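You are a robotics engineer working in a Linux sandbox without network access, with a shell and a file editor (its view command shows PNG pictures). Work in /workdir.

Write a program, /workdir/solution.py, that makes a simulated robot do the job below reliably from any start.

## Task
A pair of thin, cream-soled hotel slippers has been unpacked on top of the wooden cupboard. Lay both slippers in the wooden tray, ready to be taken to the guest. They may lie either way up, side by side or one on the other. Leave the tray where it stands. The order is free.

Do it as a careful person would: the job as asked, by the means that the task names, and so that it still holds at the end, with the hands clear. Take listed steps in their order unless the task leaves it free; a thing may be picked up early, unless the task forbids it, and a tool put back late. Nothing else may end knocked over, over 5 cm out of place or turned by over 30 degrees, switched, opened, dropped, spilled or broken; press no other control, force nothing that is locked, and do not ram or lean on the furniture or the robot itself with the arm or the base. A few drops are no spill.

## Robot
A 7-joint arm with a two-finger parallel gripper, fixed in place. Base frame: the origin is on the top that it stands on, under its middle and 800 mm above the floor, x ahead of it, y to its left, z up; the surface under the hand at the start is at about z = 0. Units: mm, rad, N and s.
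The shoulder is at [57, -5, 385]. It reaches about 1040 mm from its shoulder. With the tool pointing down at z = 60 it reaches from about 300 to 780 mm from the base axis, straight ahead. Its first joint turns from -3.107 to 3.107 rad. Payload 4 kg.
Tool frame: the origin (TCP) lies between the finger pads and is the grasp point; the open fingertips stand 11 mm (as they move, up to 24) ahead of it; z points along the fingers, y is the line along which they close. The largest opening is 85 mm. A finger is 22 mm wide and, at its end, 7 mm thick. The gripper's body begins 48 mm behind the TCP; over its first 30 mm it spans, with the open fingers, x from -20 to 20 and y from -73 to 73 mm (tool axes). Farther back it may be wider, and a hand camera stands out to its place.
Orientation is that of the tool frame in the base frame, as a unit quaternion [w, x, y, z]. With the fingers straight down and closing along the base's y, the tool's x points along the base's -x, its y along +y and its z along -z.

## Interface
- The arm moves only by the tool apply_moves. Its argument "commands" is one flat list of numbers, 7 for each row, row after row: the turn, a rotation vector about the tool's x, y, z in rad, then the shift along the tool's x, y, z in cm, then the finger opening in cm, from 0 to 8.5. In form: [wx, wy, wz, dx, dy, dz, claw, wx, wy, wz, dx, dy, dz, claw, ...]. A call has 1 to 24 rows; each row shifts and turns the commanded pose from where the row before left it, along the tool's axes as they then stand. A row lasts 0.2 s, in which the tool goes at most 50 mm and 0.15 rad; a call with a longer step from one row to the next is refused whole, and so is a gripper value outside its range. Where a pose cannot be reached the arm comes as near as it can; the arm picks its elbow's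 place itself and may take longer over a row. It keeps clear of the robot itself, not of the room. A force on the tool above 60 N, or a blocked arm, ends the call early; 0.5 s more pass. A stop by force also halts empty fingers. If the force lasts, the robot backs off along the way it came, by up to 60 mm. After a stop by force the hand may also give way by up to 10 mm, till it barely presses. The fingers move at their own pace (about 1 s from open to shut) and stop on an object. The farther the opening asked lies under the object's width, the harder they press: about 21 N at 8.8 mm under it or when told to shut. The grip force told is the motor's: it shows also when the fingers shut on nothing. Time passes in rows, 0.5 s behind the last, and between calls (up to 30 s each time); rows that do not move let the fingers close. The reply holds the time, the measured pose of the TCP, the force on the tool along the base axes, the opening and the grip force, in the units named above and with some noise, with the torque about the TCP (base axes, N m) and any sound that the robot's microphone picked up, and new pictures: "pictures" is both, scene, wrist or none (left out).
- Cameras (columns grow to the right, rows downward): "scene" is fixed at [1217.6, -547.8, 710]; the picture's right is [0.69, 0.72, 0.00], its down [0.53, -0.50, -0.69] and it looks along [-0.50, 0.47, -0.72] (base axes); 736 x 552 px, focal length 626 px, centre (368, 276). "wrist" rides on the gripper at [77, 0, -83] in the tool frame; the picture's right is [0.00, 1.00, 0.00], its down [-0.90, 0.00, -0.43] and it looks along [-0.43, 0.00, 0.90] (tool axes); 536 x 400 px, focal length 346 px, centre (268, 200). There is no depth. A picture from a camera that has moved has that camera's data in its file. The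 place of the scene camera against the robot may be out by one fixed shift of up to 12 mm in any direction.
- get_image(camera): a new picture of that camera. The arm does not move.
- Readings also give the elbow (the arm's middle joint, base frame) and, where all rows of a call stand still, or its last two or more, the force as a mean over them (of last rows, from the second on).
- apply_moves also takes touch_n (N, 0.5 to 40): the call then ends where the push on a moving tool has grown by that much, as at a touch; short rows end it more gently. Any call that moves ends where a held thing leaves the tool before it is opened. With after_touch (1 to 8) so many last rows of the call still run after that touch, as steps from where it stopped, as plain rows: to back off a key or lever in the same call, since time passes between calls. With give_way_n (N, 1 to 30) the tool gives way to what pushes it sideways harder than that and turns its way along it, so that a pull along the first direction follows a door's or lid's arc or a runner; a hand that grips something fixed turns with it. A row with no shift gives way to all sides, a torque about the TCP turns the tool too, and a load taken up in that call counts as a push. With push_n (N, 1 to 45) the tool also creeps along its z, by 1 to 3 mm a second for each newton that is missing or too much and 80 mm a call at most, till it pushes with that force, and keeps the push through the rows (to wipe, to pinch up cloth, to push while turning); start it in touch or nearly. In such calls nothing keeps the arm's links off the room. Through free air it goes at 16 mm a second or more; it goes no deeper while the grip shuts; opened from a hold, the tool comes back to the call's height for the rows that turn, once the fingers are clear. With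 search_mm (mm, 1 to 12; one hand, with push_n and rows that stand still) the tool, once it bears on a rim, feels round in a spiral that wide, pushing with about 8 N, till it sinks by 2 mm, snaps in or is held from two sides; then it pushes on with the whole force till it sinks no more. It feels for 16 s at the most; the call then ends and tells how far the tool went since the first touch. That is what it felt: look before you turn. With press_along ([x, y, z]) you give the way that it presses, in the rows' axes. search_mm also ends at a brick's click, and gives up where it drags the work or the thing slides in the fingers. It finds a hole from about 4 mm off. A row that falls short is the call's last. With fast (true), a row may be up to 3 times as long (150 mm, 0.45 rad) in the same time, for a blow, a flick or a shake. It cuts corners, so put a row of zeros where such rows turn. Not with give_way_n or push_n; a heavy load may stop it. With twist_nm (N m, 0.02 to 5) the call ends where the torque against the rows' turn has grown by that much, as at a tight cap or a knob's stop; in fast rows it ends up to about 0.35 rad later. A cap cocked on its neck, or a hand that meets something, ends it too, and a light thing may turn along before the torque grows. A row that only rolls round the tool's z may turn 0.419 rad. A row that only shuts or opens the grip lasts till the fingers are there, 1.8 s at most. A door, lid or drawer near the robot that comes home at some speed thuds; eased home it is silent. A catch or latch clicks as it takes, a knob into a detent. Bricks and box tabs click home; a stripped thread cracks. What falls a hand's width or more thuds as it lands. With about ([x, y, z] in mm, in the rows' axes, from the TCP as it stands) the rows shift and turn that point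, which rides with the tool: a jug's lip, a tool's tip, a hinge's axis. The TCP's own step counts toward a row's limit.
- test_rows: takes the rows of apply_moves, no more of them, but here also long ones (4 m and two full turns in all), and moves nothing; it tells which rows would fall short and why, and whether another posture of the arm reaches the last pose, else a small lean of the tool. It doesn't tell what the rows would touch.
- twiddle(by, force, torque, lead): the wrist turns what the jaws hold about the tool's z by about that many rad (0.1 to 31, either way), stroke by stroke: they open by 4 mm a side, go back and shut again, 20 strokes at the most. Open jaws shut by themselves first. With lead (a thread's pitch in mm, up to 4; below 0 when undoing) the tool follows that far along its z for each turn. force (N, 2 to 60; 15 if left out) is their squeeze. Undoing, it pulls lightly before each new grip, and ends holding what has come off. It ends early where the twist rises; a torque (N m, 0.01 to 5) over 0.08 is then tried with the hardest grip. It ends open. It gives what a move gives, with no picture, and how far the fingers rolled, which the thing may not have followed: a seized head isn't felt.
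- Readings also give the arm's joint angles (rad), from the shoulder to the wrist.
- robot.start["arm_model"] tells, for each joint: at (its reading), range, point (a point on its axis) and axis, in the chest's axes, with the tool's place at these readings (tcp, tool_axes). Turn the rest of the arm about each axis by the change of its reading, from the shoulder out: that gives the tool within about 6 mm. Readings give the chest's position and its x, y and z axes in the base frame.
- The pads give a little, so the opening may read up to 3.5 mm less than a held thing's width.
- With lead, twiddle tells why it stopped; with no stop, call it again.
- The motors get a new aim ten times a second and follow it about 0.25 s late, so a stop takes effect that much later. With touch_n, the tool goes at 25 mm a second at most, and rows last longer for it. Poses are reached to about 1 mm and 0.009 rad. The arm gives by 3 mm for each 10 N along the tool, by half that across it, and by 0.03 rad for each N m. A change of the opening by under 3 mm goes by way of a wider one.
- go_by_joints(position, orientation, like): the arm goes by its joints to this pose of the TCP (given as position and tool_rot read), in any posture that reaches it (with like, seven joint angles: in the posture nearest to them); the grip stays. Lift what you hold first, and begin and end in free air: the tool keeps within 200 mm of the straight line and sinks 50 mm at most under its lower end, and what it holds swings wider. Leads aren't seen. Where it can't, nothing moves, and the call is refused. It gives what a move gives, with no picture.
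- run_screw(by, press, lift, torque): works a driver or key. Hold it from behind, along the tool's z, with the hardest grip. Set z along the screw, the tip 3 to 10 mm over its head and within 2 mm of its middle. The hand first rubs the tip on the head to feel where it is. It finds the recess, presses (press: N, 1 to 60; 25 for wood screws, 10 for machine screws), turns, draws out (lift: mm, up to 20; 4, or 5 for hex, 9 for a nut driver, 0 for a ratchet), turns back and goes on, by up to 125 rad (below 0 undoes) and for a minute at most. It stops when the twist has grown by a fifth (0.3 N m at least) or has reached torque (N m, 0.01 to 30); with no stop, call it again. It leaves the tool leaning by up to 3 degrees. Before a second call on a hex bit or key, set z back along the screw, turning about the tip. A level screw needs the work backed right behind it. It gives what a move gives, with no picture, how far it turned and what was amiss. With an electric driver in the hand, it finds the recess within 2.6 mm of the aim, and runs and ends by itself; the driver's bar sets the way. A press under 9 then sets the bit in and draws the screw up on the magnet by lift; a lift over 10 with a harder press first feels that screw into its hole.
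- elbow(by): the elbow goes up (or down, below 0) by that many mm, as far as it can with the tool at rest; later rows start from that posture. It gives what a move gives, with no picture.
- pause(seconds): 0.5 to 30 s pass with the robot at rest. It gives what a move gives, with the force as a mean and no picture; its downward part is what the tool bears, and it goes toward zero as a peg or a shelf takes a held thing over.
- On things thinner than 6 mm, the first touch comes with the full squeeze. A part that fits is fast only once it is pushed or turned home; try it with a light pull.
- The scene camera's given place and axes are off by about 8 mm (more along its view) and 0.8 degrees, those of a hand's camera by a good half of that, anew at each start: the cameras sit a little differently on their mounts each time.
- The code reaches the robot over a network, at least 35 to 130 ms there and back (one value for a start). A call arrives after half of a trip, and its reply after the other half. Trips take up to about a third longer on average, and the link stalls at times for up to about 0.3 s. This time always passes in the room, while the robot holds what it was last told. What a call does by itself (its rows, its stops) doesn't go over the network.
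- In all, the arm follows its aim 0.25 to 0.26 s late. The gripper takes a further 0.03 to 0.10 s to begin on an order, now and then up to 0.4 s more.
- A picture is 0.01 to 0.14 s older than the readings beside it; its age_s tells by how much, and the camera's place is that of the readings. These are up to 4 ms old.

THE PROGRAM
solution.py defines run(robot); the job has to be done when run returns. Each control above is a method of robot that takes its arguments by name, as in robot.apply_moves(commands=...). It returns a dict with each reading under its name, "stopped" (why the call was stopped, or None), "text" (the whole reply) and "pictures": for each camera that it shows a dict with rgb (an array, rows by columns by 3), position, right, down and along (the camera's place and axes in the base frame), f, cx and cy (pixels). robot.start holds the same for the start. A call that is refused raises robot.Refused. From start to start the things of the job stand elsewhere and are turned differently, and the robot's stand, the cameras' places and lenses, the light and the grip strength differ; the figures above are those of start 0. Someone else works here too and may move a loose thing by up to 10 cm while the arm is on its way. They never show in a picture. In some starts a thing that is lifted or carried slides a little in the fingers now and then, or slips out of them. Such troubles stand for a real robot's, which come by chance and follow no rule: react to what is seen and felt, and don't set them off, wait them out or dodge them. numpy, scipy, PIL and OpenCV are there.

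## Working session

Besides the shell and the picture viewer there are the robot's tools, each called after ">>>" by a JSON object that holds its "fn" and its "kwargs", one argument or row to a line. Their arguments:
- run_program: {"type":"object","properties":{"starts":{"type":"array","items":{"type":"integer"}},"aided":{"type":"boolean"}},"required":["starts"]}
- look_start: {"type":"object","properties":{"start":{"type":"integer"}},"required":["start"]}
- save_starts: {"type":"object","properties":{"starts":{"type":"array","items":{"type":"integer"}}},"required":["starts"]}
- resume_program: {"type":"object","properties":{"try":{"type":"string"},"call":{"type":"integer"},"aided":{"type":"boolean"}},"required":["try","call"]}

Start 0 reads:
t: 0.0
position: [572.2, 32.7, 253.7]
tool_rot: [0.001, 0.0, 1.0, 0.0]
contact_force: [-0.7, 0.0, -0.4]
wrist_torque: [-0.02, 0.03, -0.01]
finger_gap: 84.9
grip_force: 0.0
joint angles: [-0.492, 0.892, -1.084, 1.473, 0.806, 1.264, 2.459]
elbow: [340.4, -159.7, 653.3]
chest position: [0.1, -0.1, 384.7]
chest axes: [[1.0, 0.0, 0.0], [0.0, 1.0, 0.0], [0.0, 0.0, 1.0]]
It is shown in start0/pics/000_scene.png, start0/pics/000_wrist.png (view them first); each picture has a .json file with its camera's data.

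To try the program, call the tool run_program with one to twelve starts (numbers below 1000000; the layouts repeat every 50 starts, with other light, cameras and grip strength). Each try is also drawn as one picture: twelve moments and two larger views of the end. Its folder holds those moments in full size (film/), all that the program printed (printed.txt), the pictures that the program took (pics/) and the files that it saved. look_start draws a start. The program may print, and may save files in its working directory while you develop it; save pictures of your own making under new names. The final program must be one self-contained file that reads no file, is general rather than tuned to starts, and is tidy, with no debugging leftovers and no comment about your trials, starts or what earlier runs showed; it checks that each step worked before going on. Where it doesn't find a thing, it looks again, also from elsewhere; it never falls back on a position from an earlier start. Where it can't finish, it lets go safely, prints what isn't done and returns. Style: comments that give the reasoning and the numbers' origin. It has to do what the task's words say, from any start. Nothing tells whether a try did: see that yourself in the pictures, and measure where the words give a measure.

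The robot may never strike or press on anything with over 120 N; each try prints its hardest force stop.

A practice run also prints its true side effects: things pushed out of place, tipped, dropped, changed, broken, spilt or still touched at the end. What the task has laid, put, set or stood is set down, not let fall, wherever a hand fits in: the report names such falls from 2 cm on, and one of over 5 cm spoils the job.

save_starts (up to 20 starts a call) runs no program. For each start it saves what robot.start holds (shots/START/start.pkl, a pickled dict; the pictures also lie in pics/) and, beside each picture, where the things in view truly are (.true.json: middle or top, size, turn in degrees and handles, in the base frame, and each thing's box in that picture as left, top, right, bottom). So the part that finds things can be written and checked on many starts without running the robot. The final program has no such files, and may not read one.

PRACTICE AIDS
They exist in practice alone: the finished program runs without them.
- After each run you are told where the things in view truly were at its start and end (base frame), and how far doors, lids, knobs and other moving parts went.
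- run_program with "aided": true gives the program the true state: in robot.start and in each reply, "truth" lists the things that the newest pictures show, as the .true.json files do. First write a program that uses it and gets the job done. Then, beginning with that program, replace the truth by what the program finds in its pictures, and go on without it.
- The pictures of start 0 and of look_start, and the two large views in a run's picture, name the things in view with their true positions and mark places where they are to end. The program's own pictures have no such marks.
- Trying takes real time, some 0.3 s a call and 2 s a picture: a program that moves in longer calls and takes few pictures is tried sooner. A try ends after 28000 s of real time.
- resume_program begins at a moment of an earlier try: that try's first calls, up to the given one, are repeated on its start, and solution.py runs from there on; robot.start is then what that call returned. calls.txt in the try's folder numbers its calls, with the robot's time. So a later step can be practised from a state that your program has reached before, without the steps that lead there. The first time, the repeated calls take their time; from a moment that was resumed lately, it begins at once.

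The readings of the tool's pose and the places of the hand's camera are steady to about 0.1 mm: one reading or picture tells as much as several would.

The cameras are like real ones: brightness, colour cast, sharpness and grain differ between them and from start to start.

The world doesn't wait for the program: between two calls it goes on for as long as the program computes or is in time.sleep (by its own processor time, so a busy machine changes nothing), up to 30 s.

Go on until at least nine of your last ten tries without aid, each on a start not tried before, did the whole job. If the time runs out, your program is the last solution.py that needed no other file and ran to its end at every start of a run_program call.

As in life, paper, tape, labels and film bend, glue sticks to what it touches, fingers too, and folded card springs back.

```bash
cd /workdir; ls -laR . | head -50; cat start0/pics/*.json; python3 -c "import cv2, scipy, numpy; print(cv2.__version__, scipy.__version__, numpy.__version__)"; nproc; free -g; pip list 2>/dev/null
```

```text
.:
total 16
drwxr-xr-x  4 agent agent 4096 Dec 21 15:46 .
drwxr-xr-x 22 root  root  4096 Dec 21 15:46 ..
drwxr-xr-x  2 agent agent 4096 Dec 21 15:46 pics
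drwxr-xr-x  3 agent agent 4096 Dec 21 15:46 start0

./pics:
total 8
drwxr-xr-x 2 agent agent 4096 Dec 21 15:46 .
drwxr-xr-x 4 agent agent 4096 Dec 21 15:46 ..

./start0:
total 12
drwxr-xr-x 3 agent agent 4096 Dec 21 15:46 .
drwxr-xr-x 4 agent agent 4096 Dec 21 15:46 ..
drwxr-xr-x 2 agent agent 4096 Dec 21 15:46 pics

./start0/pics:
total 760
drwxr-xr-x 2 agent agent   4096 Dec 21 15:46 .
drwxr-xr-x 3 agent agent   4096 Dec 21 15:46 ..
-rw-r--r-- 1 agent agent    194 Jan  1  1970 000_scene.json
-rw-r--r-- 1 agent agent 491830 Jan  1  1970 000_scene.png
-rw-r--r-- 1 agent agent    190 Jan  1  1970 000_wrist.json
-rw-r--r-- 1 agent agent 263807 Jan  1  1970 000_wrist.png
{"position": [1217.6, -547.8, 710.0], "right": [0.6887, 0.725, 0.0], "down": [0.5253, -0.499, -0.6892], "along": [-0.4997, 0.4747, -0.7246], "f": 625.5, "cx": 368.0, "cy": 276.0, "age_s": 0.108}{"position": [495.5, 33.0, 338.2], "right": [0.0015, 1.0, 0.002], "down": [0.9022, -0.0022, 0.4313], "along": [0.4313, 0.0011, -0.9022], "f": 345.8, "cx": 268.0, "cy": 200.0, "age_s": 0.039}4.12.0 1.16.1 2.3.5
2
               total        used        free      shared  buff/cache   available
Mem:               3           0           3           0           0           3
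Swap:              0           0           0
```

View /workdir/start0/pics/000_scene.png

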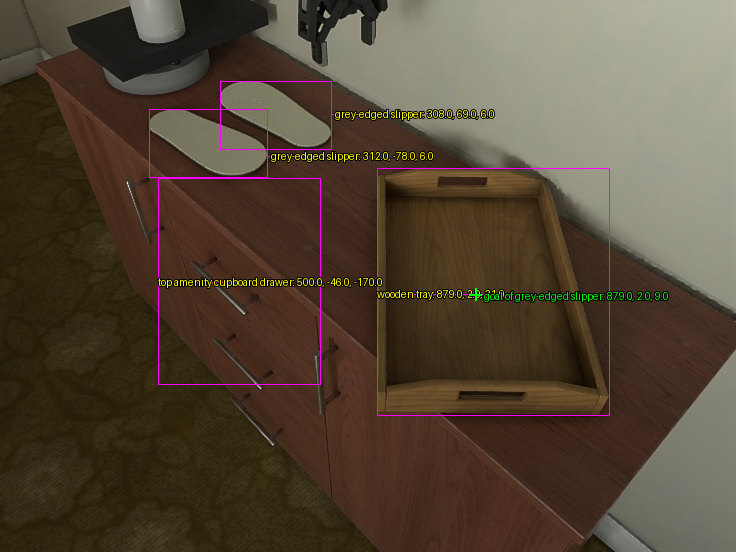

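View /workdir/start0/pics/000_wrist.png

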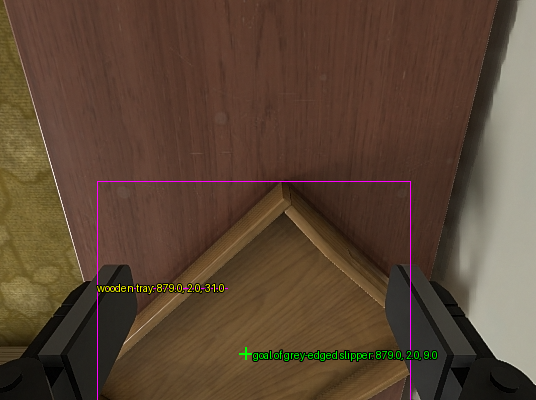

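>>> {"fn": "save_starts", "kwargs": {
  "starts": [0,1,2,3,4,5,6,7,8,9,10,11,12,13,14,15,16,17,18,19]
}}

```text
shots/0: start.pkl, pics/000_scene.true.json, pics/000_wrist.true.json
shots/1: start.pkl, pics/000_scene.true.json, pics/000_wrist.true.json
shots/2: start.pkl, pics/000_scene.true.json, pics/000_wrist.true.json
shots/3: start.pkl, pics/000_scene.true.json, pics/000_wrist.true.json
shots/4: start.pkl, pics/000_scene.true.json, pics/000_wrist.true.json
shots/5: start.pkl, pics/000_scene.true.json, pics/000_wrist.true.json
shots/6: start.pkl, pics/000_scene.true.json, pics/000_wrist.true.json
shots/7: start.pkl, pics/000_scene.true.json, pics/000_wrist.true.json
shots/8: start.pkl, pics/000_scene.true.json, pics/000_wrist.true.json
shots/9: start.pkl, pics/000_scene.true.json, pics/000_wrist.true.json
shots/10: start.pkl, pics/000_scene.true.json, pics/000_wrist.true.json
shots/11: start.pkl, pics/000_scene.true.json, pics/000_wrist.true.json
shots/12: start.pkl, pics/000_scene.true.json, pics/000_wrist.true.json
shots/13: start.pkl, pics/000_scene.true.json, pics/000_wrist.true.json
shots/14: start.pkl, pics/000_scene.true.json, pics/000_wrist.true.json
shots/15: start.pkl, pics/000_scene.true.json, pics/000_wrist.true.json
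shots/16: start.pkl, pics/000_scene.true.json, pics/000_wrist.true.json
shots/17: start.pkl, pics/000_scene.true.json, pics/000_wrist.true.json
shots/18: start.pkl, pics/000_scene.true.json, pics/000_wrist.true.json
shots/19: start.pkl, pics/000_scene.true.json, pics/000_wrist.true.json
```

```bash
cd /workdir; ls shots/0/pics; cat shots/0/pics/*.true.json; python3 -c "
import pickle
s=pickle.load(open('shots/0/start.pkl','rb'))
for k,v in s.items():
    if k=='pictures':
        for c,p in v.items(): print(c,{a:(b if a!='rgb' else b.shape) for a,b in p.items()})
    else: print(k,':',v)
"
python3 -c "
import cv2,numpy as np,pickle
ims=[pickle.load(open(f'shots/{i}/start.pkl','rb'))['pictures']['scene']['rgb'] for i in range(20)]
print([i.shape for i in ims])
for k in range(2):
  L=[cv2.resize(i,(490,368)) for i in ims[k*12:k*12+12]]
  while len(L)<12: L.append(L[0]*0)
  cv2.imwrite(f'm{k}.png',np.vstack([np.hstack(L[r*4:r*4+4]) for r in range(3)])[:,:,::-1])
"
```

```text
000_scene.json
000_scene.png
000_scene.true.json
000_wrist.json
000_wrist.png
000_wrist.true.json
{"time_s": 0.0, "things": [{"name": "grey-edged slipper", "centre": [312.0, -78.0, 6.0], "corners": [[428.0, -102.0, 6.0], [417.0, -23.0, 6.0], [174.0, -65.0, 5.0], [183.0, -130.0, 5.0]], "top_z": 11.0, "box": [149, 109, 267, 177]}, {"name": "tea tray", "top": [879.0, 2.0, 9.0], "size": [388.0, 248.0], "yaw": 136.0}, {"name": "grey-edged slipper", "centre": [308.0, 69.0, 6.0], "corners": [[444.0, 44.0, 5.0], [441.0, 110.0, 5.0], [195.0, 103.0, 6.0], [199.0, 24.0, 6.0]], "top_z": 11.0, "box": [220, 81, 331, 149]}, {"name": "wooden tray", "centre": [879.0, 2.0, 31.0], "size": [420.0, 280.0, 62.0], "yaw": 136.0, "tilt": 0, "foot_top_z": [0.0, 62.0], "handles": [[1025.0, -141.0, 56.0], [733.0, 145.0, 56.0]],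 "box": [377, 168, 609, 415]}, {"name": "top amenity cupboard drawer", "centre": [500.0, -46.0, -170.0], "handles": [[500.0, -216.0, -140.0]], "moves": "slides", "axis": [0.0, -1.0, 0.0], "now": 0.0, "shut_open": [0.0, 308.0], "box": [158, 178, 320, 384]}]}{"time_s": 0.0, "things": [{"name": "grey-edged slipper", "centre": [312.0, -78.0, 6.0], "corners": [[428.0, -102.0, 6.0], [417.0, -23.0, 6.0], [174.0, -65.0, 5.0], [183.0, -130.0, 5.0]], "top_z": 11.0}, {"name": "tea tray", "top": [879.0, 2.0, 9.0], "size": [388.0, 248.0], "yaw": 136.0}, {"name": "grey-edged slipper", "centre": [308.0, 69.0, 6.0], "corners": [[444.0, 44.0, 5.0], [441.0, 110.0, 5.0], [195.0, 103.0, 6.0], [199.0, 24.0, 6.0]], "top_z": 11.0}, {"name": "wooden tray", "centre": [879.0, 2.0, 31.0], "size": [420.0, 280.0, 62.0], "yaw": 136.0, "tilt": 0, "foot_top_z": [0.0, 62.0], "handles": [[1025.0, -141.0, 56.0], [733.0, 145.0, 56.0]], "box": [97, 181, 410, 400]}, {"name": "top amenity cupboard drawer", "centre": [500.0, -46.0, -170.0], "handles": [[500.0, -216.0, -140.0]], "moves": "slides", "axis": [0.0, -1.0, 0.0], "now": 0.0, "shut_open": [0.0, 308.0]}]}stopped : None
text : t: 0.0
position: [572.2, 32.7, 253.7]
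tool_rot: [0.001, 0.0, 1.0, 0.0]
contact_force: [-0.7, 0.0, -0.4]
wrist_torque: [-0.02, 0.03, -0.01]
finger_gap: 84.9
grip_force: 0.0
joint angles: [-0.492, 0.892, -1.084, 1.473, 0.806, 1.264, 2.459]
elbow: [340.4, -159.7, 653.3]
chest position: [0.1, -0.1, 384.7]
chest axes: [[1.0, 0.0, 0.0], [0.0, 1.0, 0.0], [0.0, 0.0, 1.0]]
t : 0.0
position : [572.2, 32.7, 253.7]
tool_rot : [0.001, 0.0, 1.0, 0.0]
contact_force : [-0.7, 0.0, -0.4]
wrist_torque : [-0.02, 0.03, -0.01]
finger_gap : 84.9
grip_force : 0.0
joint angles : [-0.492, 0.892, -1.084, 1.473, 0.806, 1.264, 2.459]
elbow : [340.4, -159.7, 653.3]
chest position : [0.1, -0.1, 384.7]
chest axes : [[1.0, 0.0, 0.0], [0.0, 1.0, 0.0], [0.0, 0.0, 1.0]]
scene {'position': array([1217.6, -547.8,  710. ]), 'right': array([0.6887, 0.725 , 0.    ]), 'down': array([ 0.5253, -0.499 , -0.6892]), 'along': array([-0.4997,  0.4747, -0.7246]), 'f': 625.5, 'cx': 368.0, 'cy': 276.0, 'age_s': 0.108, 'rgb': (552, 736, 3)}
wrist {'position': array([495.5,  33. , 338.2]), 'right': array([0.0015, 1.    , 0.002 ]), 'down': array([ 0.9022, -0.0022,  0.4313]), 'along': array([ 0.4313,  0.0011, -0.9022]), 'f': 345.8, 'cx': 268.0, 'cy': 200.0, 'age_s': 0.039, 'rgb': (400, 536, 3)}
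arm_model : {'at': [-0.49271, 0.89151, -1.08455, 1.47341, 0.80617, 1.26432, 2.45847], 'range': [[-3.05433, 3.05433], [-2.19911, 2.19911], [-3.05433, 3.05433], [0.03491, 2.53073], [-3.05433, 3.05433], [-2.04204, 2.04204], [-3.05433, 3.05433]], 'point': [[60.0, 0.0, -128.3], [57.5, -4.7, 0.0], [198.7, -87.8, 132.2], [341.2, -160.9, 268.8], [493.7, -31.3, 210.5], [572.1, 32.6, 178.6], [572.1, 32.7, 11.2]], 'axis': [[0.0, 0.0, 1.0], [0.473, 0.8811, 0.0], [-0.6855, 0.368, -0.6283], [-0.2684, 0.6744, 0.6879], [-0.7403, -0.6013, 0.3007], [-0.6306, 0.7761, -0.0006], [-0.0012, -0.0002, 1.0]], 'slides': [False, False, False, False, False, False, False], 'tcp': [572.3, 32.8, -130.9], 'tool_axes': [[-1.0, 0.0008, -0.0012], [0.0008, 1.0, 0.0002], [0.0012, 0.0002, -1.0]]}
[(552, 736, 3), (552, 736, 3), (552, 736, 3), (552, 736, 3), (552, 736, 3), (552, 736, 3), (552, 736, 3), (552, 736, 3), (552, 736, 3), (552, 736, 3), (552, 736, 3), (552, 736, 3), (552, 736, 3), (552, 736, 3), (552, 736, 3), (552, 736, 3), (552, 736, 3), (552, 736, 3), (552, 736, 3), (552, 736, 3)]
```

View /workdir/m0.png

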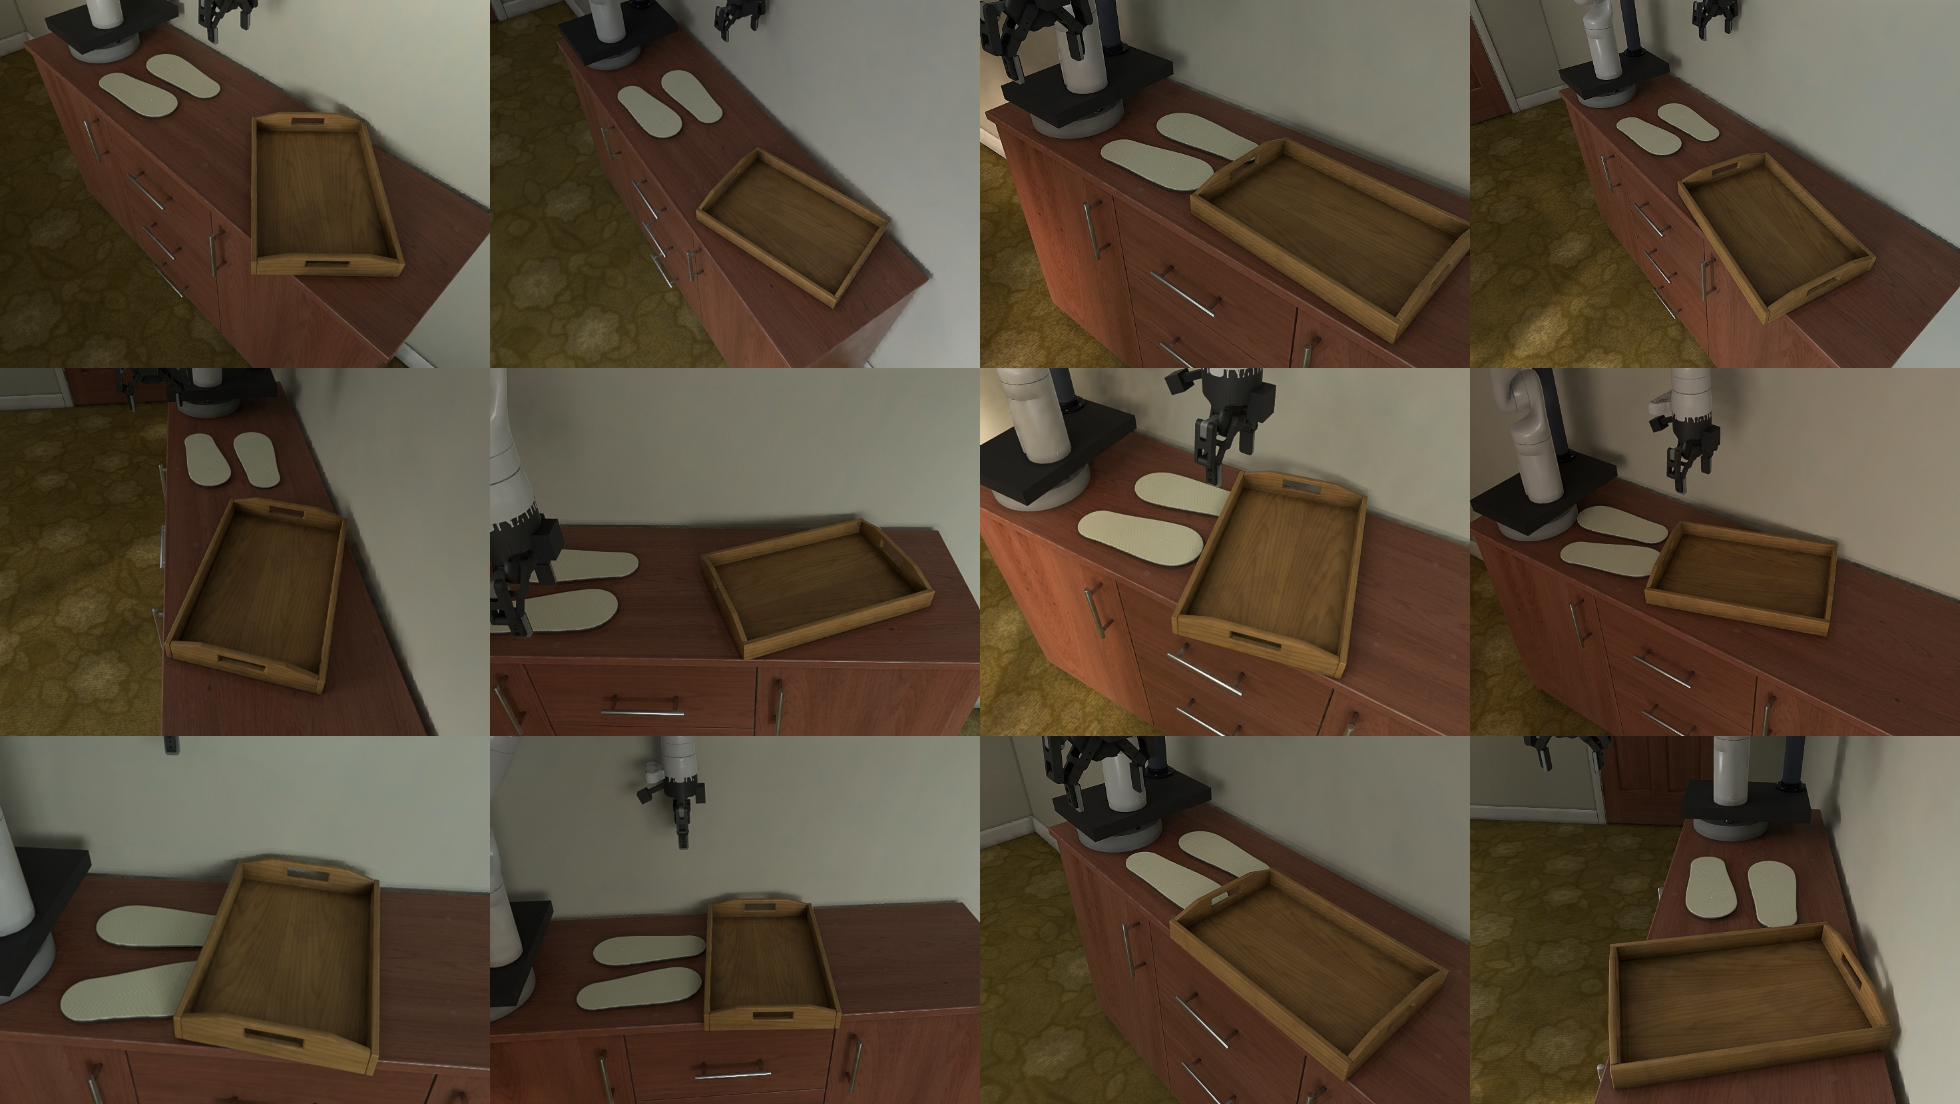

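View /workdir/m1.png

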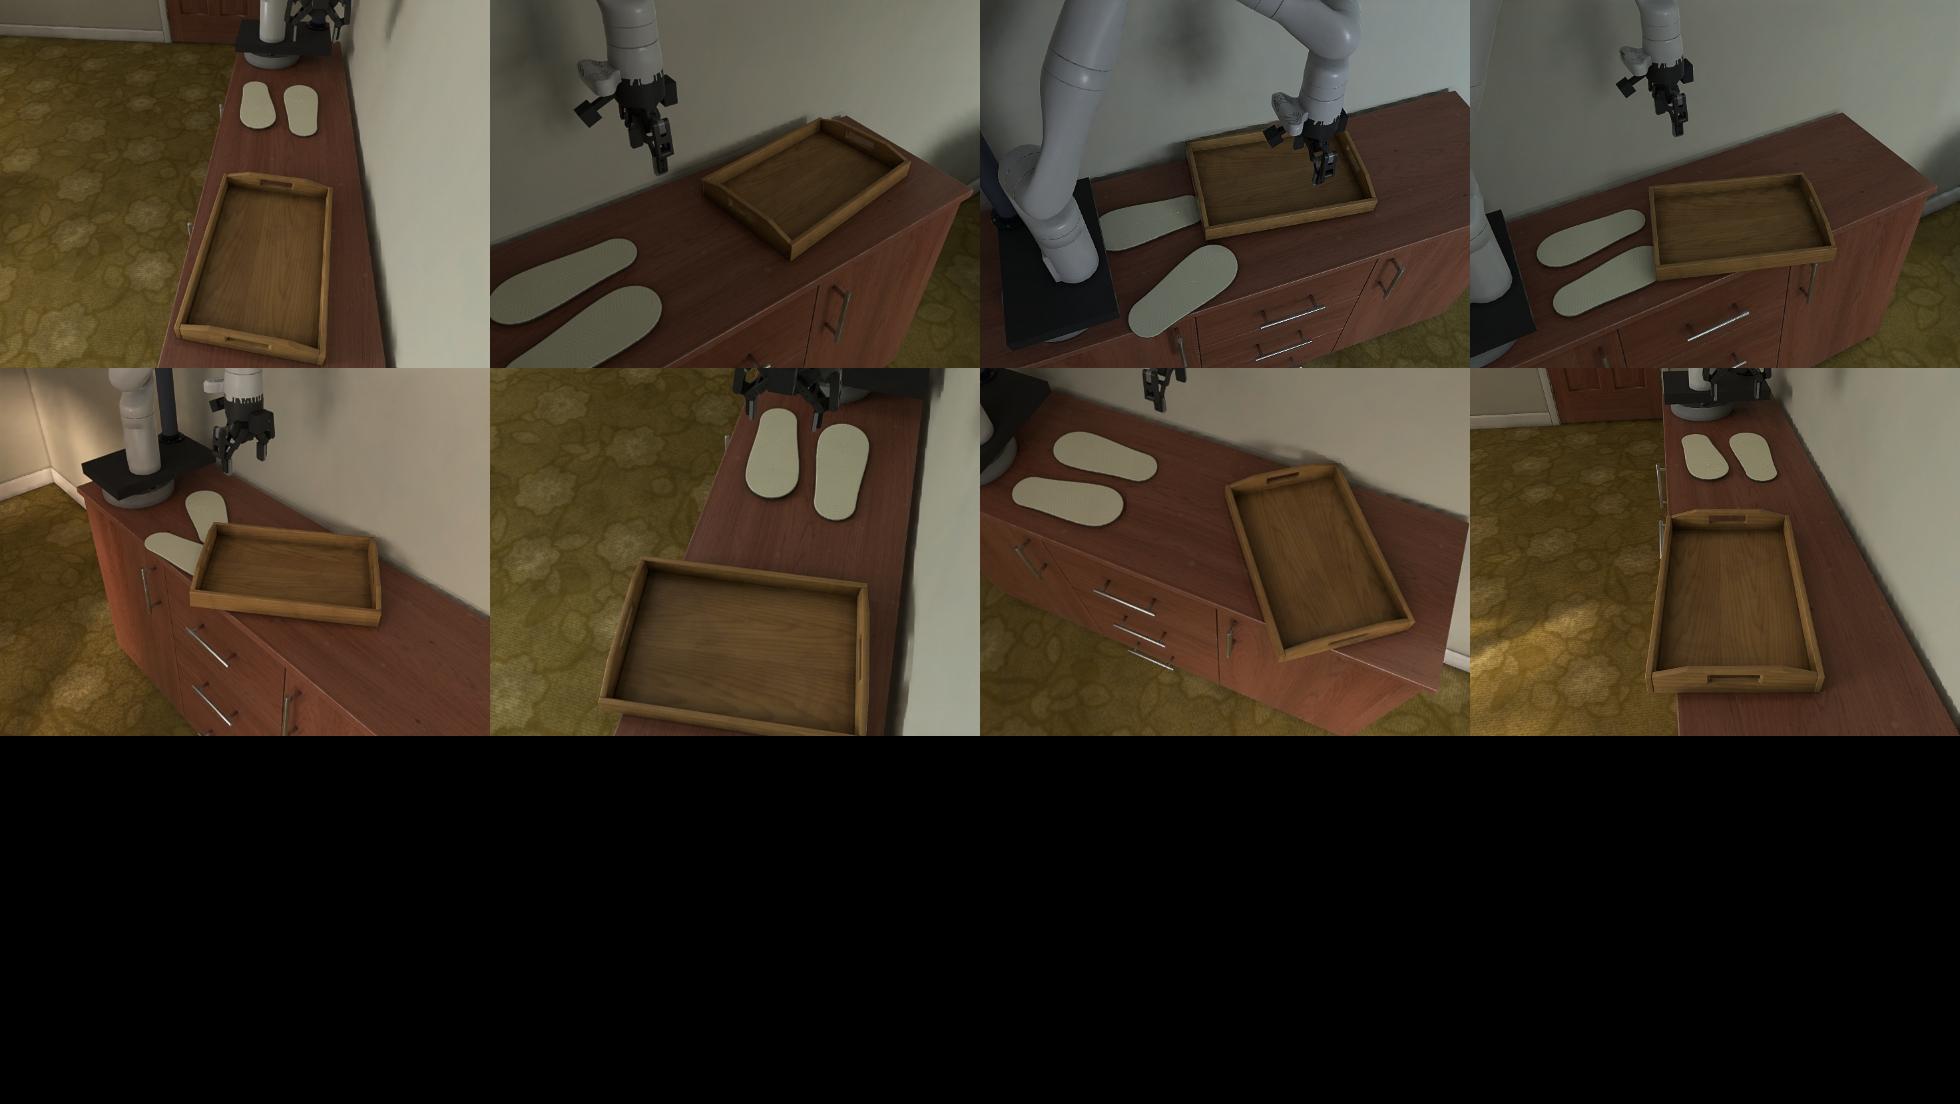

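```bash
cd /workdir; python3 -c "
import pickle,json,numpy as np
for i in range(20):
    s=pickle.load(open(f'shots/{i}/start.pkl','rb'))
    T=json.load(open(f'shots/{i}/pics/000_scene.true.json'))['things']
    print(i,'pos',s['position'],s['tool_rot'],'chest',s['chest position'],'cam',s['pictures']['scene']['position'],s['pictures']['scene']['f'],s['pictures']['wrist']['f'], s['joint angles'], np.round(s['arm_model']['point'][0]))
    for t in T:
        if 'slipper' in t['name']:
            c=np.array(t['corners']); print('    ',t['name'],t['centre'],t['corners'],t['top_z'])
        elif t['name']=='wooden tray': print('     tray',t['centre'],t['size'],t['yaw'])
        elif t['name']!='tea tray': print('     ',t['name'],t.get('centre'),t.get('axis'))
"
python3 -c "
import cv2,numpy as np,pickle
ims=[pickle.load(open(f'shots/{i}/start.pkl','rb'))['pictures']['wrist']['rgb'] for i in range(20)]
L=[cv2.resize(i,(402,300)) for i in ims]
cv2.imwrite(f'm0.png',np.vstack([np.hstack(L[r*5:r*5+5]) for r in range(4)])[:,:,::-1])
im=pickle.load(open(f'shots/8/start.pkl','rb'))['pictures']['scene']['rgb']
cv2.imwrite('m1.png',cv2.resize(im[200:480,0:420],None,fx=3.5,fy=3.5,interpolation=cv2.INTER_CUBIC)[:,:,::-1])
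"
```

```text
0 pos [572.2, 32.7, 253.7] [0.001, 0.0, 1.0, 0.0] chest [0.1, -0.1, 384.7] cam [1217.6 -547.8  710. ] 625.5 345.8 [-0.492, 0.892, -1.084, 1.473, 0.806, 1.264, 2.459] [  60.    0. -128.]
     grey-edged slipper [312.0, -78.0, 6.0] [[428.0, -102.0, 6.0], [417.0, -23.0, 6.0], [174.0, -65.0, 5.0], [183.0, -130.0, 5.0]] 11.0
     grey-edged slipper [308.0, 69.0, 6.0] [[444.0, 44.0, 5.0], [441.0, 110.0, 5.0], [195.0, 103.0, 6.0], [199.0, 24.0, 6.0]] 11.0
     tray [879.0, 2.0, 31.0] [420.0, 280.0, 62.0] 136.0
      top amenity cupboard drawer [500.0, -46.0, -170.0] [0.0, -1.0, 0.0]
1 pos [500.0, 212.4, 294.6] [0.0, 0.0, 1.0, 0.0] chest [0.1, 0.0, 384.8] cam [1422.9 -434.8 1103.6] 740.4 345.8 [0.099, 0.593, -0.567, 1.513, 0.339, 1.133, 2.409] [  60.    0. -128.]
     grey-edged slipper [362.0, -28.0, 6.0] [[478.0, -52.0, 6.0], [467.0, 27.0, 6.0], [224.0, -15.0, 5.0], [233.0, -80.0, 5.0]] 11.0
     grey-edged slipper [358.0, 119.0, 6.0] [[494.0, 94.0, 5.0], [491.0, 159.0, 5.0], [245.0, 153.0, 6.0], [249.0, 74.0, 6.0]] 11.0
2 pos [394.9, -276.4, 342.9] [0.0, 0.0, 1.0, 0.0] chest [-0.0, 0.0, 384.7] cam [ 977.3 -613.2  632.1] 758.3 345.8 [-0.545, 0.356, 0.206, 1.635, -0.079, 1.159, -2.374] [  60.    0. -128.]
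     grey-edged slipper [312.0, -28.0, 6.0] [[428.0, -52.0, 6.0], [417.0, 27.0, 6.0], [174.0, -15.0, 5.0], [183.0, -80.0, 5.0]] 11.0
     grey-edged slipper [308.0, 119.0, 6.0] [[444.0, 94.0, 5.0], [441.0, 159.0, 5.0], [195.0, 153.0, 6.0], [199.0, 74.0, 6.0]] 11.0
3 pos [415.0, 206.3, 295.4] [0.0, 0.0, 1.0, 0.0] chest [-0.0, -0.1, 384.8] cam [1259.6 -469.7  673.5] 545.7 345.8 [0.155, 0.412, -0.508, 1.78, 0.232, 1.007, 2.389] [  60.    0. -128.]
     grey-edged slipper [362.0, -28.0, 6.0] [[478.0, -52.0, 6.0], [467.0, 27.0, 6.0], [224.0, -15.0, 5.0], [233.0, -80.0, 5.0]] 11.0
     grey-edged slipper [358.0, 119.0, 6.0] [[494.0, 94.0, 5.0], [491.0, 160.0, 5.0], [245.0, 153.0, 6.0], [249.0, 74.0, 6.0]] 11.0
4 pos [528.3, -127.0, 259.1] [0.0, 0.0, 1.0, 0.0] chest [0.0, -0.1, 384.8] cam [1391.4  -49.   694.2] 630.3 345.8 [0.208, 0.644, 0.768, 1.616, -0.492, 1.084, -2.445] [  60.    0. -128.]
     grey-edged slipper [362.0, -28.0, 6.0] [[478.0, -52.0, 6.0], [467.0, 27.0, 6.0], [224.0, -15.0, 5.0], [233.0, -80.0, 5.0]] 11.0
     grey-edged slipper [358.0, 119.0, 6.0] [[494.0, 94.0, 5.0], [491.0, 159.0, 5.0], [245.0, 153.0, 6.0], [249.0, 74.0, 6.0]] 11.0
     tray [838.0, 76.0, 31.0] [420.0, 280.0, 62.0] -22.0
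      top amenity cupboard drawer [550.0, 3.0, -170.0] [0.0, -1.0, 0.0]
5 pos [434.0, -327.0, 287.5] [0.0, 0.0, 1.0, 0.0] chest [0.1, 0.0, 384.8] cam [ 703.5 -749.   727.9] 707.3 345.8 [-0.639, 0.546, 0.131, 1.515, -0.077, 1.086, -2.354] [  60.    0. -128.]
     grey-edged slipper [312.0, -78.0, 6.0] [[428.0, -102.0, 6.0], [417.0, -23.0, 6.0], [174.0, -65.0, 5.0], [183.0, -130.0, 5.0]] 11.0
     grey-edged slipper [308.0, 69.0, 6.0] [[444.0, 44.0, 5.0], [441.0, 109.0, 5.0], [195.0, 103.0, 6.0], [199.0, 24.0, 6.0]] 11.0
6 pos [540.7, -53.7, 272.2] [0.0, 0.0, 1.0, 0.0] chest [-0.0, -0.1, 384.9] cam [ 818.3 -520.4  652.9] 676.9 345.8 [0.377, 0.63, 0.794, 1.604, -0.485, 1.117, -2.602] [  60.    0. -128.]
     grey-edged slipper [326.0, -36.0, 6.0] [[442.0, -58.0, 6.0], [430.0, 21.0, 6.0], [188.0, -24.0, 5.0], [198.0, -89.0, 5.0]] 11.0
     grey-edged slipper [329.0, 125.0, 6.0] [[467.0, 117.0, 4.0], [455.0, 182.0, 4.0], [212.0, 144.0, 7.0], [227.0, 66.0, 8.0]] 12.0
     tray [600.0, 39.0, 35.0] [420.0, 280.0, 62.0] 104.0
      top amenity cupboard drawer [550.0, 3.0, -170.0] [0.0, -1.0, 0.0]
7 pos [543.6, 0.9, 306.6] [0.002, 0.0, 1.0, 0.001] chest [-0.1, -0.2, 384.7] cam [1048.8 -742.6  848.6] 758.3 345.8 [-0.553, 0.696, -0.97, 1.506, 0.592, 1.25, 2.646] [  60.    0. -128.]
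     grey-edged slipper [310.0, -27.0, 6.0] [[428.0, -29.0, 6.0], [403.0, 46.0, 6.0], [172.0, -38.0, 5.0], [193.0, -101.0, 5.0]] 11.0
     grey-edged slipper [221.0, 93.0, 6.0] [[359.0, 79.0, 5.0], [349.0, 145.0, 4.0], [105.0, 116.0, 6.0], [117.0, 37.0, 7.0]] 11.0
     tray [630.0, 87.0, 31.0] [420.0, 280.0, 62.0] -162.0
8 pos [316.3, 203.6, 323.6] [0.0, 0.0, 1.0, 0.0] chest [0.0, 0.0, 385.0] cam [ 501.  -578.   595.1] 752.9 345.8 [0.34, 0.168, -0.377, 1.977, 0.073, 1.009, 2.391] [  60.    0. -128.]
     grey-edged slipper [307.0, -44.0, 6.0] [[424.0, -52.0, 3.0], [403.0, 24.0, 4.0], [168.0, -48.0, 8.0], [186.0, -111.0, 7.0]] 11.0
     grey-edged slipper [284.0, 114.0, 6.0] [[418.0, 80.0, 4.0], [419.0, 145.0, 4.0], [173.0, 155.0, 6.0], [172.0, 75.0, 7.0]] 11.0
     tray [516.0, 58.0, 36.0] [420.0, 280.0, 62.0] -97.0
9 pos [463.8, 188.1, 276.8] [0.0, 0.0, 1.0, 0.0] chest [0.0, 0.1, 384.8] cam [ 497.4 -908.4  776.1] 758.3 345.8 [0.044, 0.529, -0.579, 1.695, 0.332, 1.018, 2.403] [  60.    0. -128.]
     grey-edged slipper [362.0, -28.0, 6.0] [[478.0, -52.0, 6.0], [467.0, 27.0, 6.0], [224.0, -15.0, 5.0], [233.0, -80.0, 5.0]] 11.0
     grey-edged slipper [355.0, 119.0, 6.0] [[491.0, 94.0, 5.0], [488.0, 159.0, 5.0], [242.0, 153.0, 6.0], [246.0, 74.0, 6.0]] 11.0
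     tray [643.0, 39.0, 31.0] [420.0, 280.0, 62.0] -93.0
10 pos [481.1, -253.2, 348.1] [0.0, 0.0, 1.0, 0.0] chest [0.0, 0.0, 384.8] cam [1056.7 -535.9  623.6] 713.7 345.8 [-0.278, 0.492, 0.426, 1.433, -0.206, 1.262, -2.421] [  60.    0. -128.]
     grey-edged slipper [316.0, -39.0, 16.0] [[432.0, -58.0, 3.0], [417.0, 21.0, 3.0], [178.0, -32.0, 29.0], [191.0, -97.0, 29.0]] 32.0
     grey-edged slipper [268.0, 123.0, 6.0] [[404.0, 101.0, 5.0], [399.0, 166.0, 5.0], [153.0, 153.0, 6.0], [160.0, 74.0, 7.0]] 11.0
     tray [651.0, -11.0, 34.0] [420.0, 280.0, 62.0] -179.0
11 pos [474.3, -265.1, 318.2] [0.0, 0.0, 1.0, 0.0] chest [0.1, 0.0, 384.8] cam [1293.    50.   589.9] 697.1 345.8 [-0.312, 0.518, 0.41, 1.487, -0.216, 1.18, -2.384] [  60.    0. -128.]
     grey-edged slipper [362.0, -28.0, 6.0] [[478.0, -52.0, 6.0], [467.0, 27.0, 6.0], [224.0, -15.0, 5.0], [233.0, -80.0, 5.0]] 11.0
     grey-edged slipper [358.0, 119.0, 6.0] [[494.0, 94.0, 5.0], [491.0, 159.0, 5.0], [245.0, 153.0, 6.0], [249.0, 74.0, 6.0]] 11.0
12 pos [544.7, 118.3, 334.3] [0.001, 0.0, 1.0, 0.0] chest [-0.1, -0.1, 384.8] cam [1439.2   65.6  743.7] 575.0 345.8 [-0.267, 0.675, -0.916, 1.396, 0.538, 1.328, 2.471] [  60.    0. -128.]
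     grey-edged slipper [362.0, -28.0, 6.0] [[478.0, -52.0, 6.0], [467.0, 27.0, 6.0], [224.0, -15.0, 5.0], [233.0, -80.0, 5.0]] 11.0
     grey-edged slipper [358.0, 119.0, 6.0] [[494.0, 94.0, 5.0], [491.0, 159.0, 5.0], [245.0, 153.0, 6.0], [249.0, 74.0, 6.0]] 11.0
13 pos [538.9, 67.3, 249.6] [0.0, 0.0, 1.0, 0.0] chest [-0.0, 0.1, 384.8] cam [ 327.2 -521.   668.9] 681.7 345.8 [-0.403, 0.775, -0.942, 1.592, 0.675, 1.131, 2.44] [  60.    0. -128.]
     grey-edged slipper [362.0, -28.0, 6.0] [[478.0, -52.0, 6.0], [467.0, 27.0, 6.0], [224.0, -15.0, 5.0], [233.0, -80.0, 5.0]] 11.0
     grey-edged slipper [358.0, 119.0, 6.0] [[494.0, 94.0, 5.0], [491.0, 159.0, 5.0], [245.0, 153.0, 6.0], [249.0, 74.0, 6.0]] 11.0
      top amenity cupboard drawer [550.0, 3.0, -170.0] [0.0, -1.0, 0.0]
14 pos [542.6, -30.9, 278.8] [0.0, 0.0, 1.0, 0.0] chest [-0.0, -0.0, 384.8] cam [ 199.7 -572.3 1031.9] 758.3 345.8 [0.426, 0.62, 0.798, 1.593, -0.476, 1.131, -2.656] [  60.    0. -128.]
     grey-edged slipper [271.0, -79.0, 6.0] [[389.0, -72.0, 5.0], [358.0, 1.0, 8.0], [134.0, -100.0, 5.0], [159.0, -161.0, 3.0]] 13.0
     grey-edged slipper [221.0, 116.0, 6.0] [[356.0, 86.0, 4.0], [354.0, 152.0, 4.0], [108.0, 153.0, 7.0], [110.0, 73.0, 8.0]] 12.0
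     tray [567.0, 135.0, 34.0] [420.0, 280.0, 62.0] 174.0
15 pos [495.3, 38.7, 340.6] [0.0, 0.0, 1.0, 0.0] chest [-0.1, 0.0, 384.8] cam [ 183.6 -786.9  953.3] 758.3 345.8 [-0.346, 0.438, -0.628, 1.609, 0.274, 1.183, 2.798] [  60.    0. -128.]
     grey-edged slipper [310.0, -30.0, 6.0] [[426.0, -56.0, 3.0], [416.0, 23.0, 4.0], [173.0, -13.0, 8.0], [181.0, -78.0, 7.0]] 11.0
     grey-edged slipper [290.0, 122.0, 6.0] [[426.0, 99.0, 4.0], [421.0, 165.0, 5.0], [176.0, 153.0, 6.0], [182.0, 73.0, 6.0]] 11.0
     tray [631.0, -18.0, 35.0] [420.0, 280.0, 62.0] 161.0
16 pos [542.6, -31.2, 317.7] [0.0, 0.0, 1.0, 0.0] chest [0.1, 0.0, 384.7] cam [1256.4 -649.5  811.8] 758.3 345.8 [0.663, 0.859, 1.447, 1.538, -0.853, 1.499, -2.34] [  60.    0. -128.]
     grey-edged slipper [391.0, -82.0, 6.0] [[509.0, -93.0, 4.0], [489.0, -16.0, 3.0], [253.0, -84.0, 8.0], [269.0, -147.0, 9.0]] 11.0
     grey-edged slipper [264.0, 70.0, 6.0] [[398.0, 36.0, 4.0], [185.0, 157.0, 6.0], [147.0, 87.0, 6.0], [367.0, -22.0, 5.0]] 11.0
     tray [608.0, 47.0, 36.0] [420.0, 280.0, 62.0] -139.0
17 pos [542.5, -30.8, 331.5] [0.0, 0.0, 1.0, 0.0] chest [-0.1, -0.1, 384.8] cam [1110.8   55.7  853.1] 758.3 345.8 [0.449, 0.565, 0.843, 1.503, -0.433, 1.267, -2.695] [  60.    0. -128.]
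     grey-edged slipper [312.0, -78.0, 6.0] [[428.0, -102.0, 6.0], [417.0, -23.0, 6.0], [174.0, -65.0, 5.0], [183.0, -130.0, 5.0]] 11.0
     grey-edged slipper [308.0, 69.0, 6.0] [[444.0, 44.0, 5.0], [441.0, 110.0, 5.0], [195.0, 103.0, 6.0], [199.0, 24.0, 6.0]] 11.0
     tray [776.0, -29.0, 31.0] [420.0, 280.0, 62.0] 97.0
18 pos [527.3, 132.2, 276.3] [0.0, 0.0, 1.0, 0.0] chest [-0.1, 0.1, 384.8] cam [ 903.2 -480.2  909.7] 697.3 345.8 [-0.223, 0.696, -0.848, 1.55, 0.555, 1.15, 2.402] [  60.    0. -128.]
     grey-edged slipper [312.0, -28.0, 6.0] [[428.0, -52.0, 6.0], [417.0, 27.0, 6.0], [174.0, -15.0, 5.0], [183.0, -80.0, 5.0]] 11.0
     grey-edged slipper [308.0, 119.0, 6.0] [[444.0, 94.0, 5.0], [441.0, 159.0, 5.0], [195.0, 153.0, 6.0], [199.0, 74.0, 6.0]] 11.0
19 pos [542.6, 33.9, 260.3] [0.001, 0.001, 1.0, 0.0] chest [0.1, -0.0, 384.9] cam [1478.3 -110.5  628.9] 640.2 345.8 [-0.515, 0.803, -1.045, 1.576, 0.733, 1.196, 2.463] [  60.    0. -128.]
     grey-edged slipper [362.0, -28.0, 6.0] [[478.0, -52.0, 6.0], [467.0, 27.0, 6.0], [224.0, -15.0, 5.0], [233.0, -80.0, 5.0]] 11.0
     grey-edged slipper [358.0, 119.0, 6.0] [[494.0, 94.0, 5.0], [491.0, 159.0, 5.0], [245.0, 153.0, 6.0], [249.0, 74.0, 6.0]] 11.0
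      top amenity cupboard drawer [550.0, 3.0, -170.0] [0.0, -1.0, 0.0]
     tray [910.0, -24.0, 31.0] [420.0, 280.0, 62.0] -6.0
```

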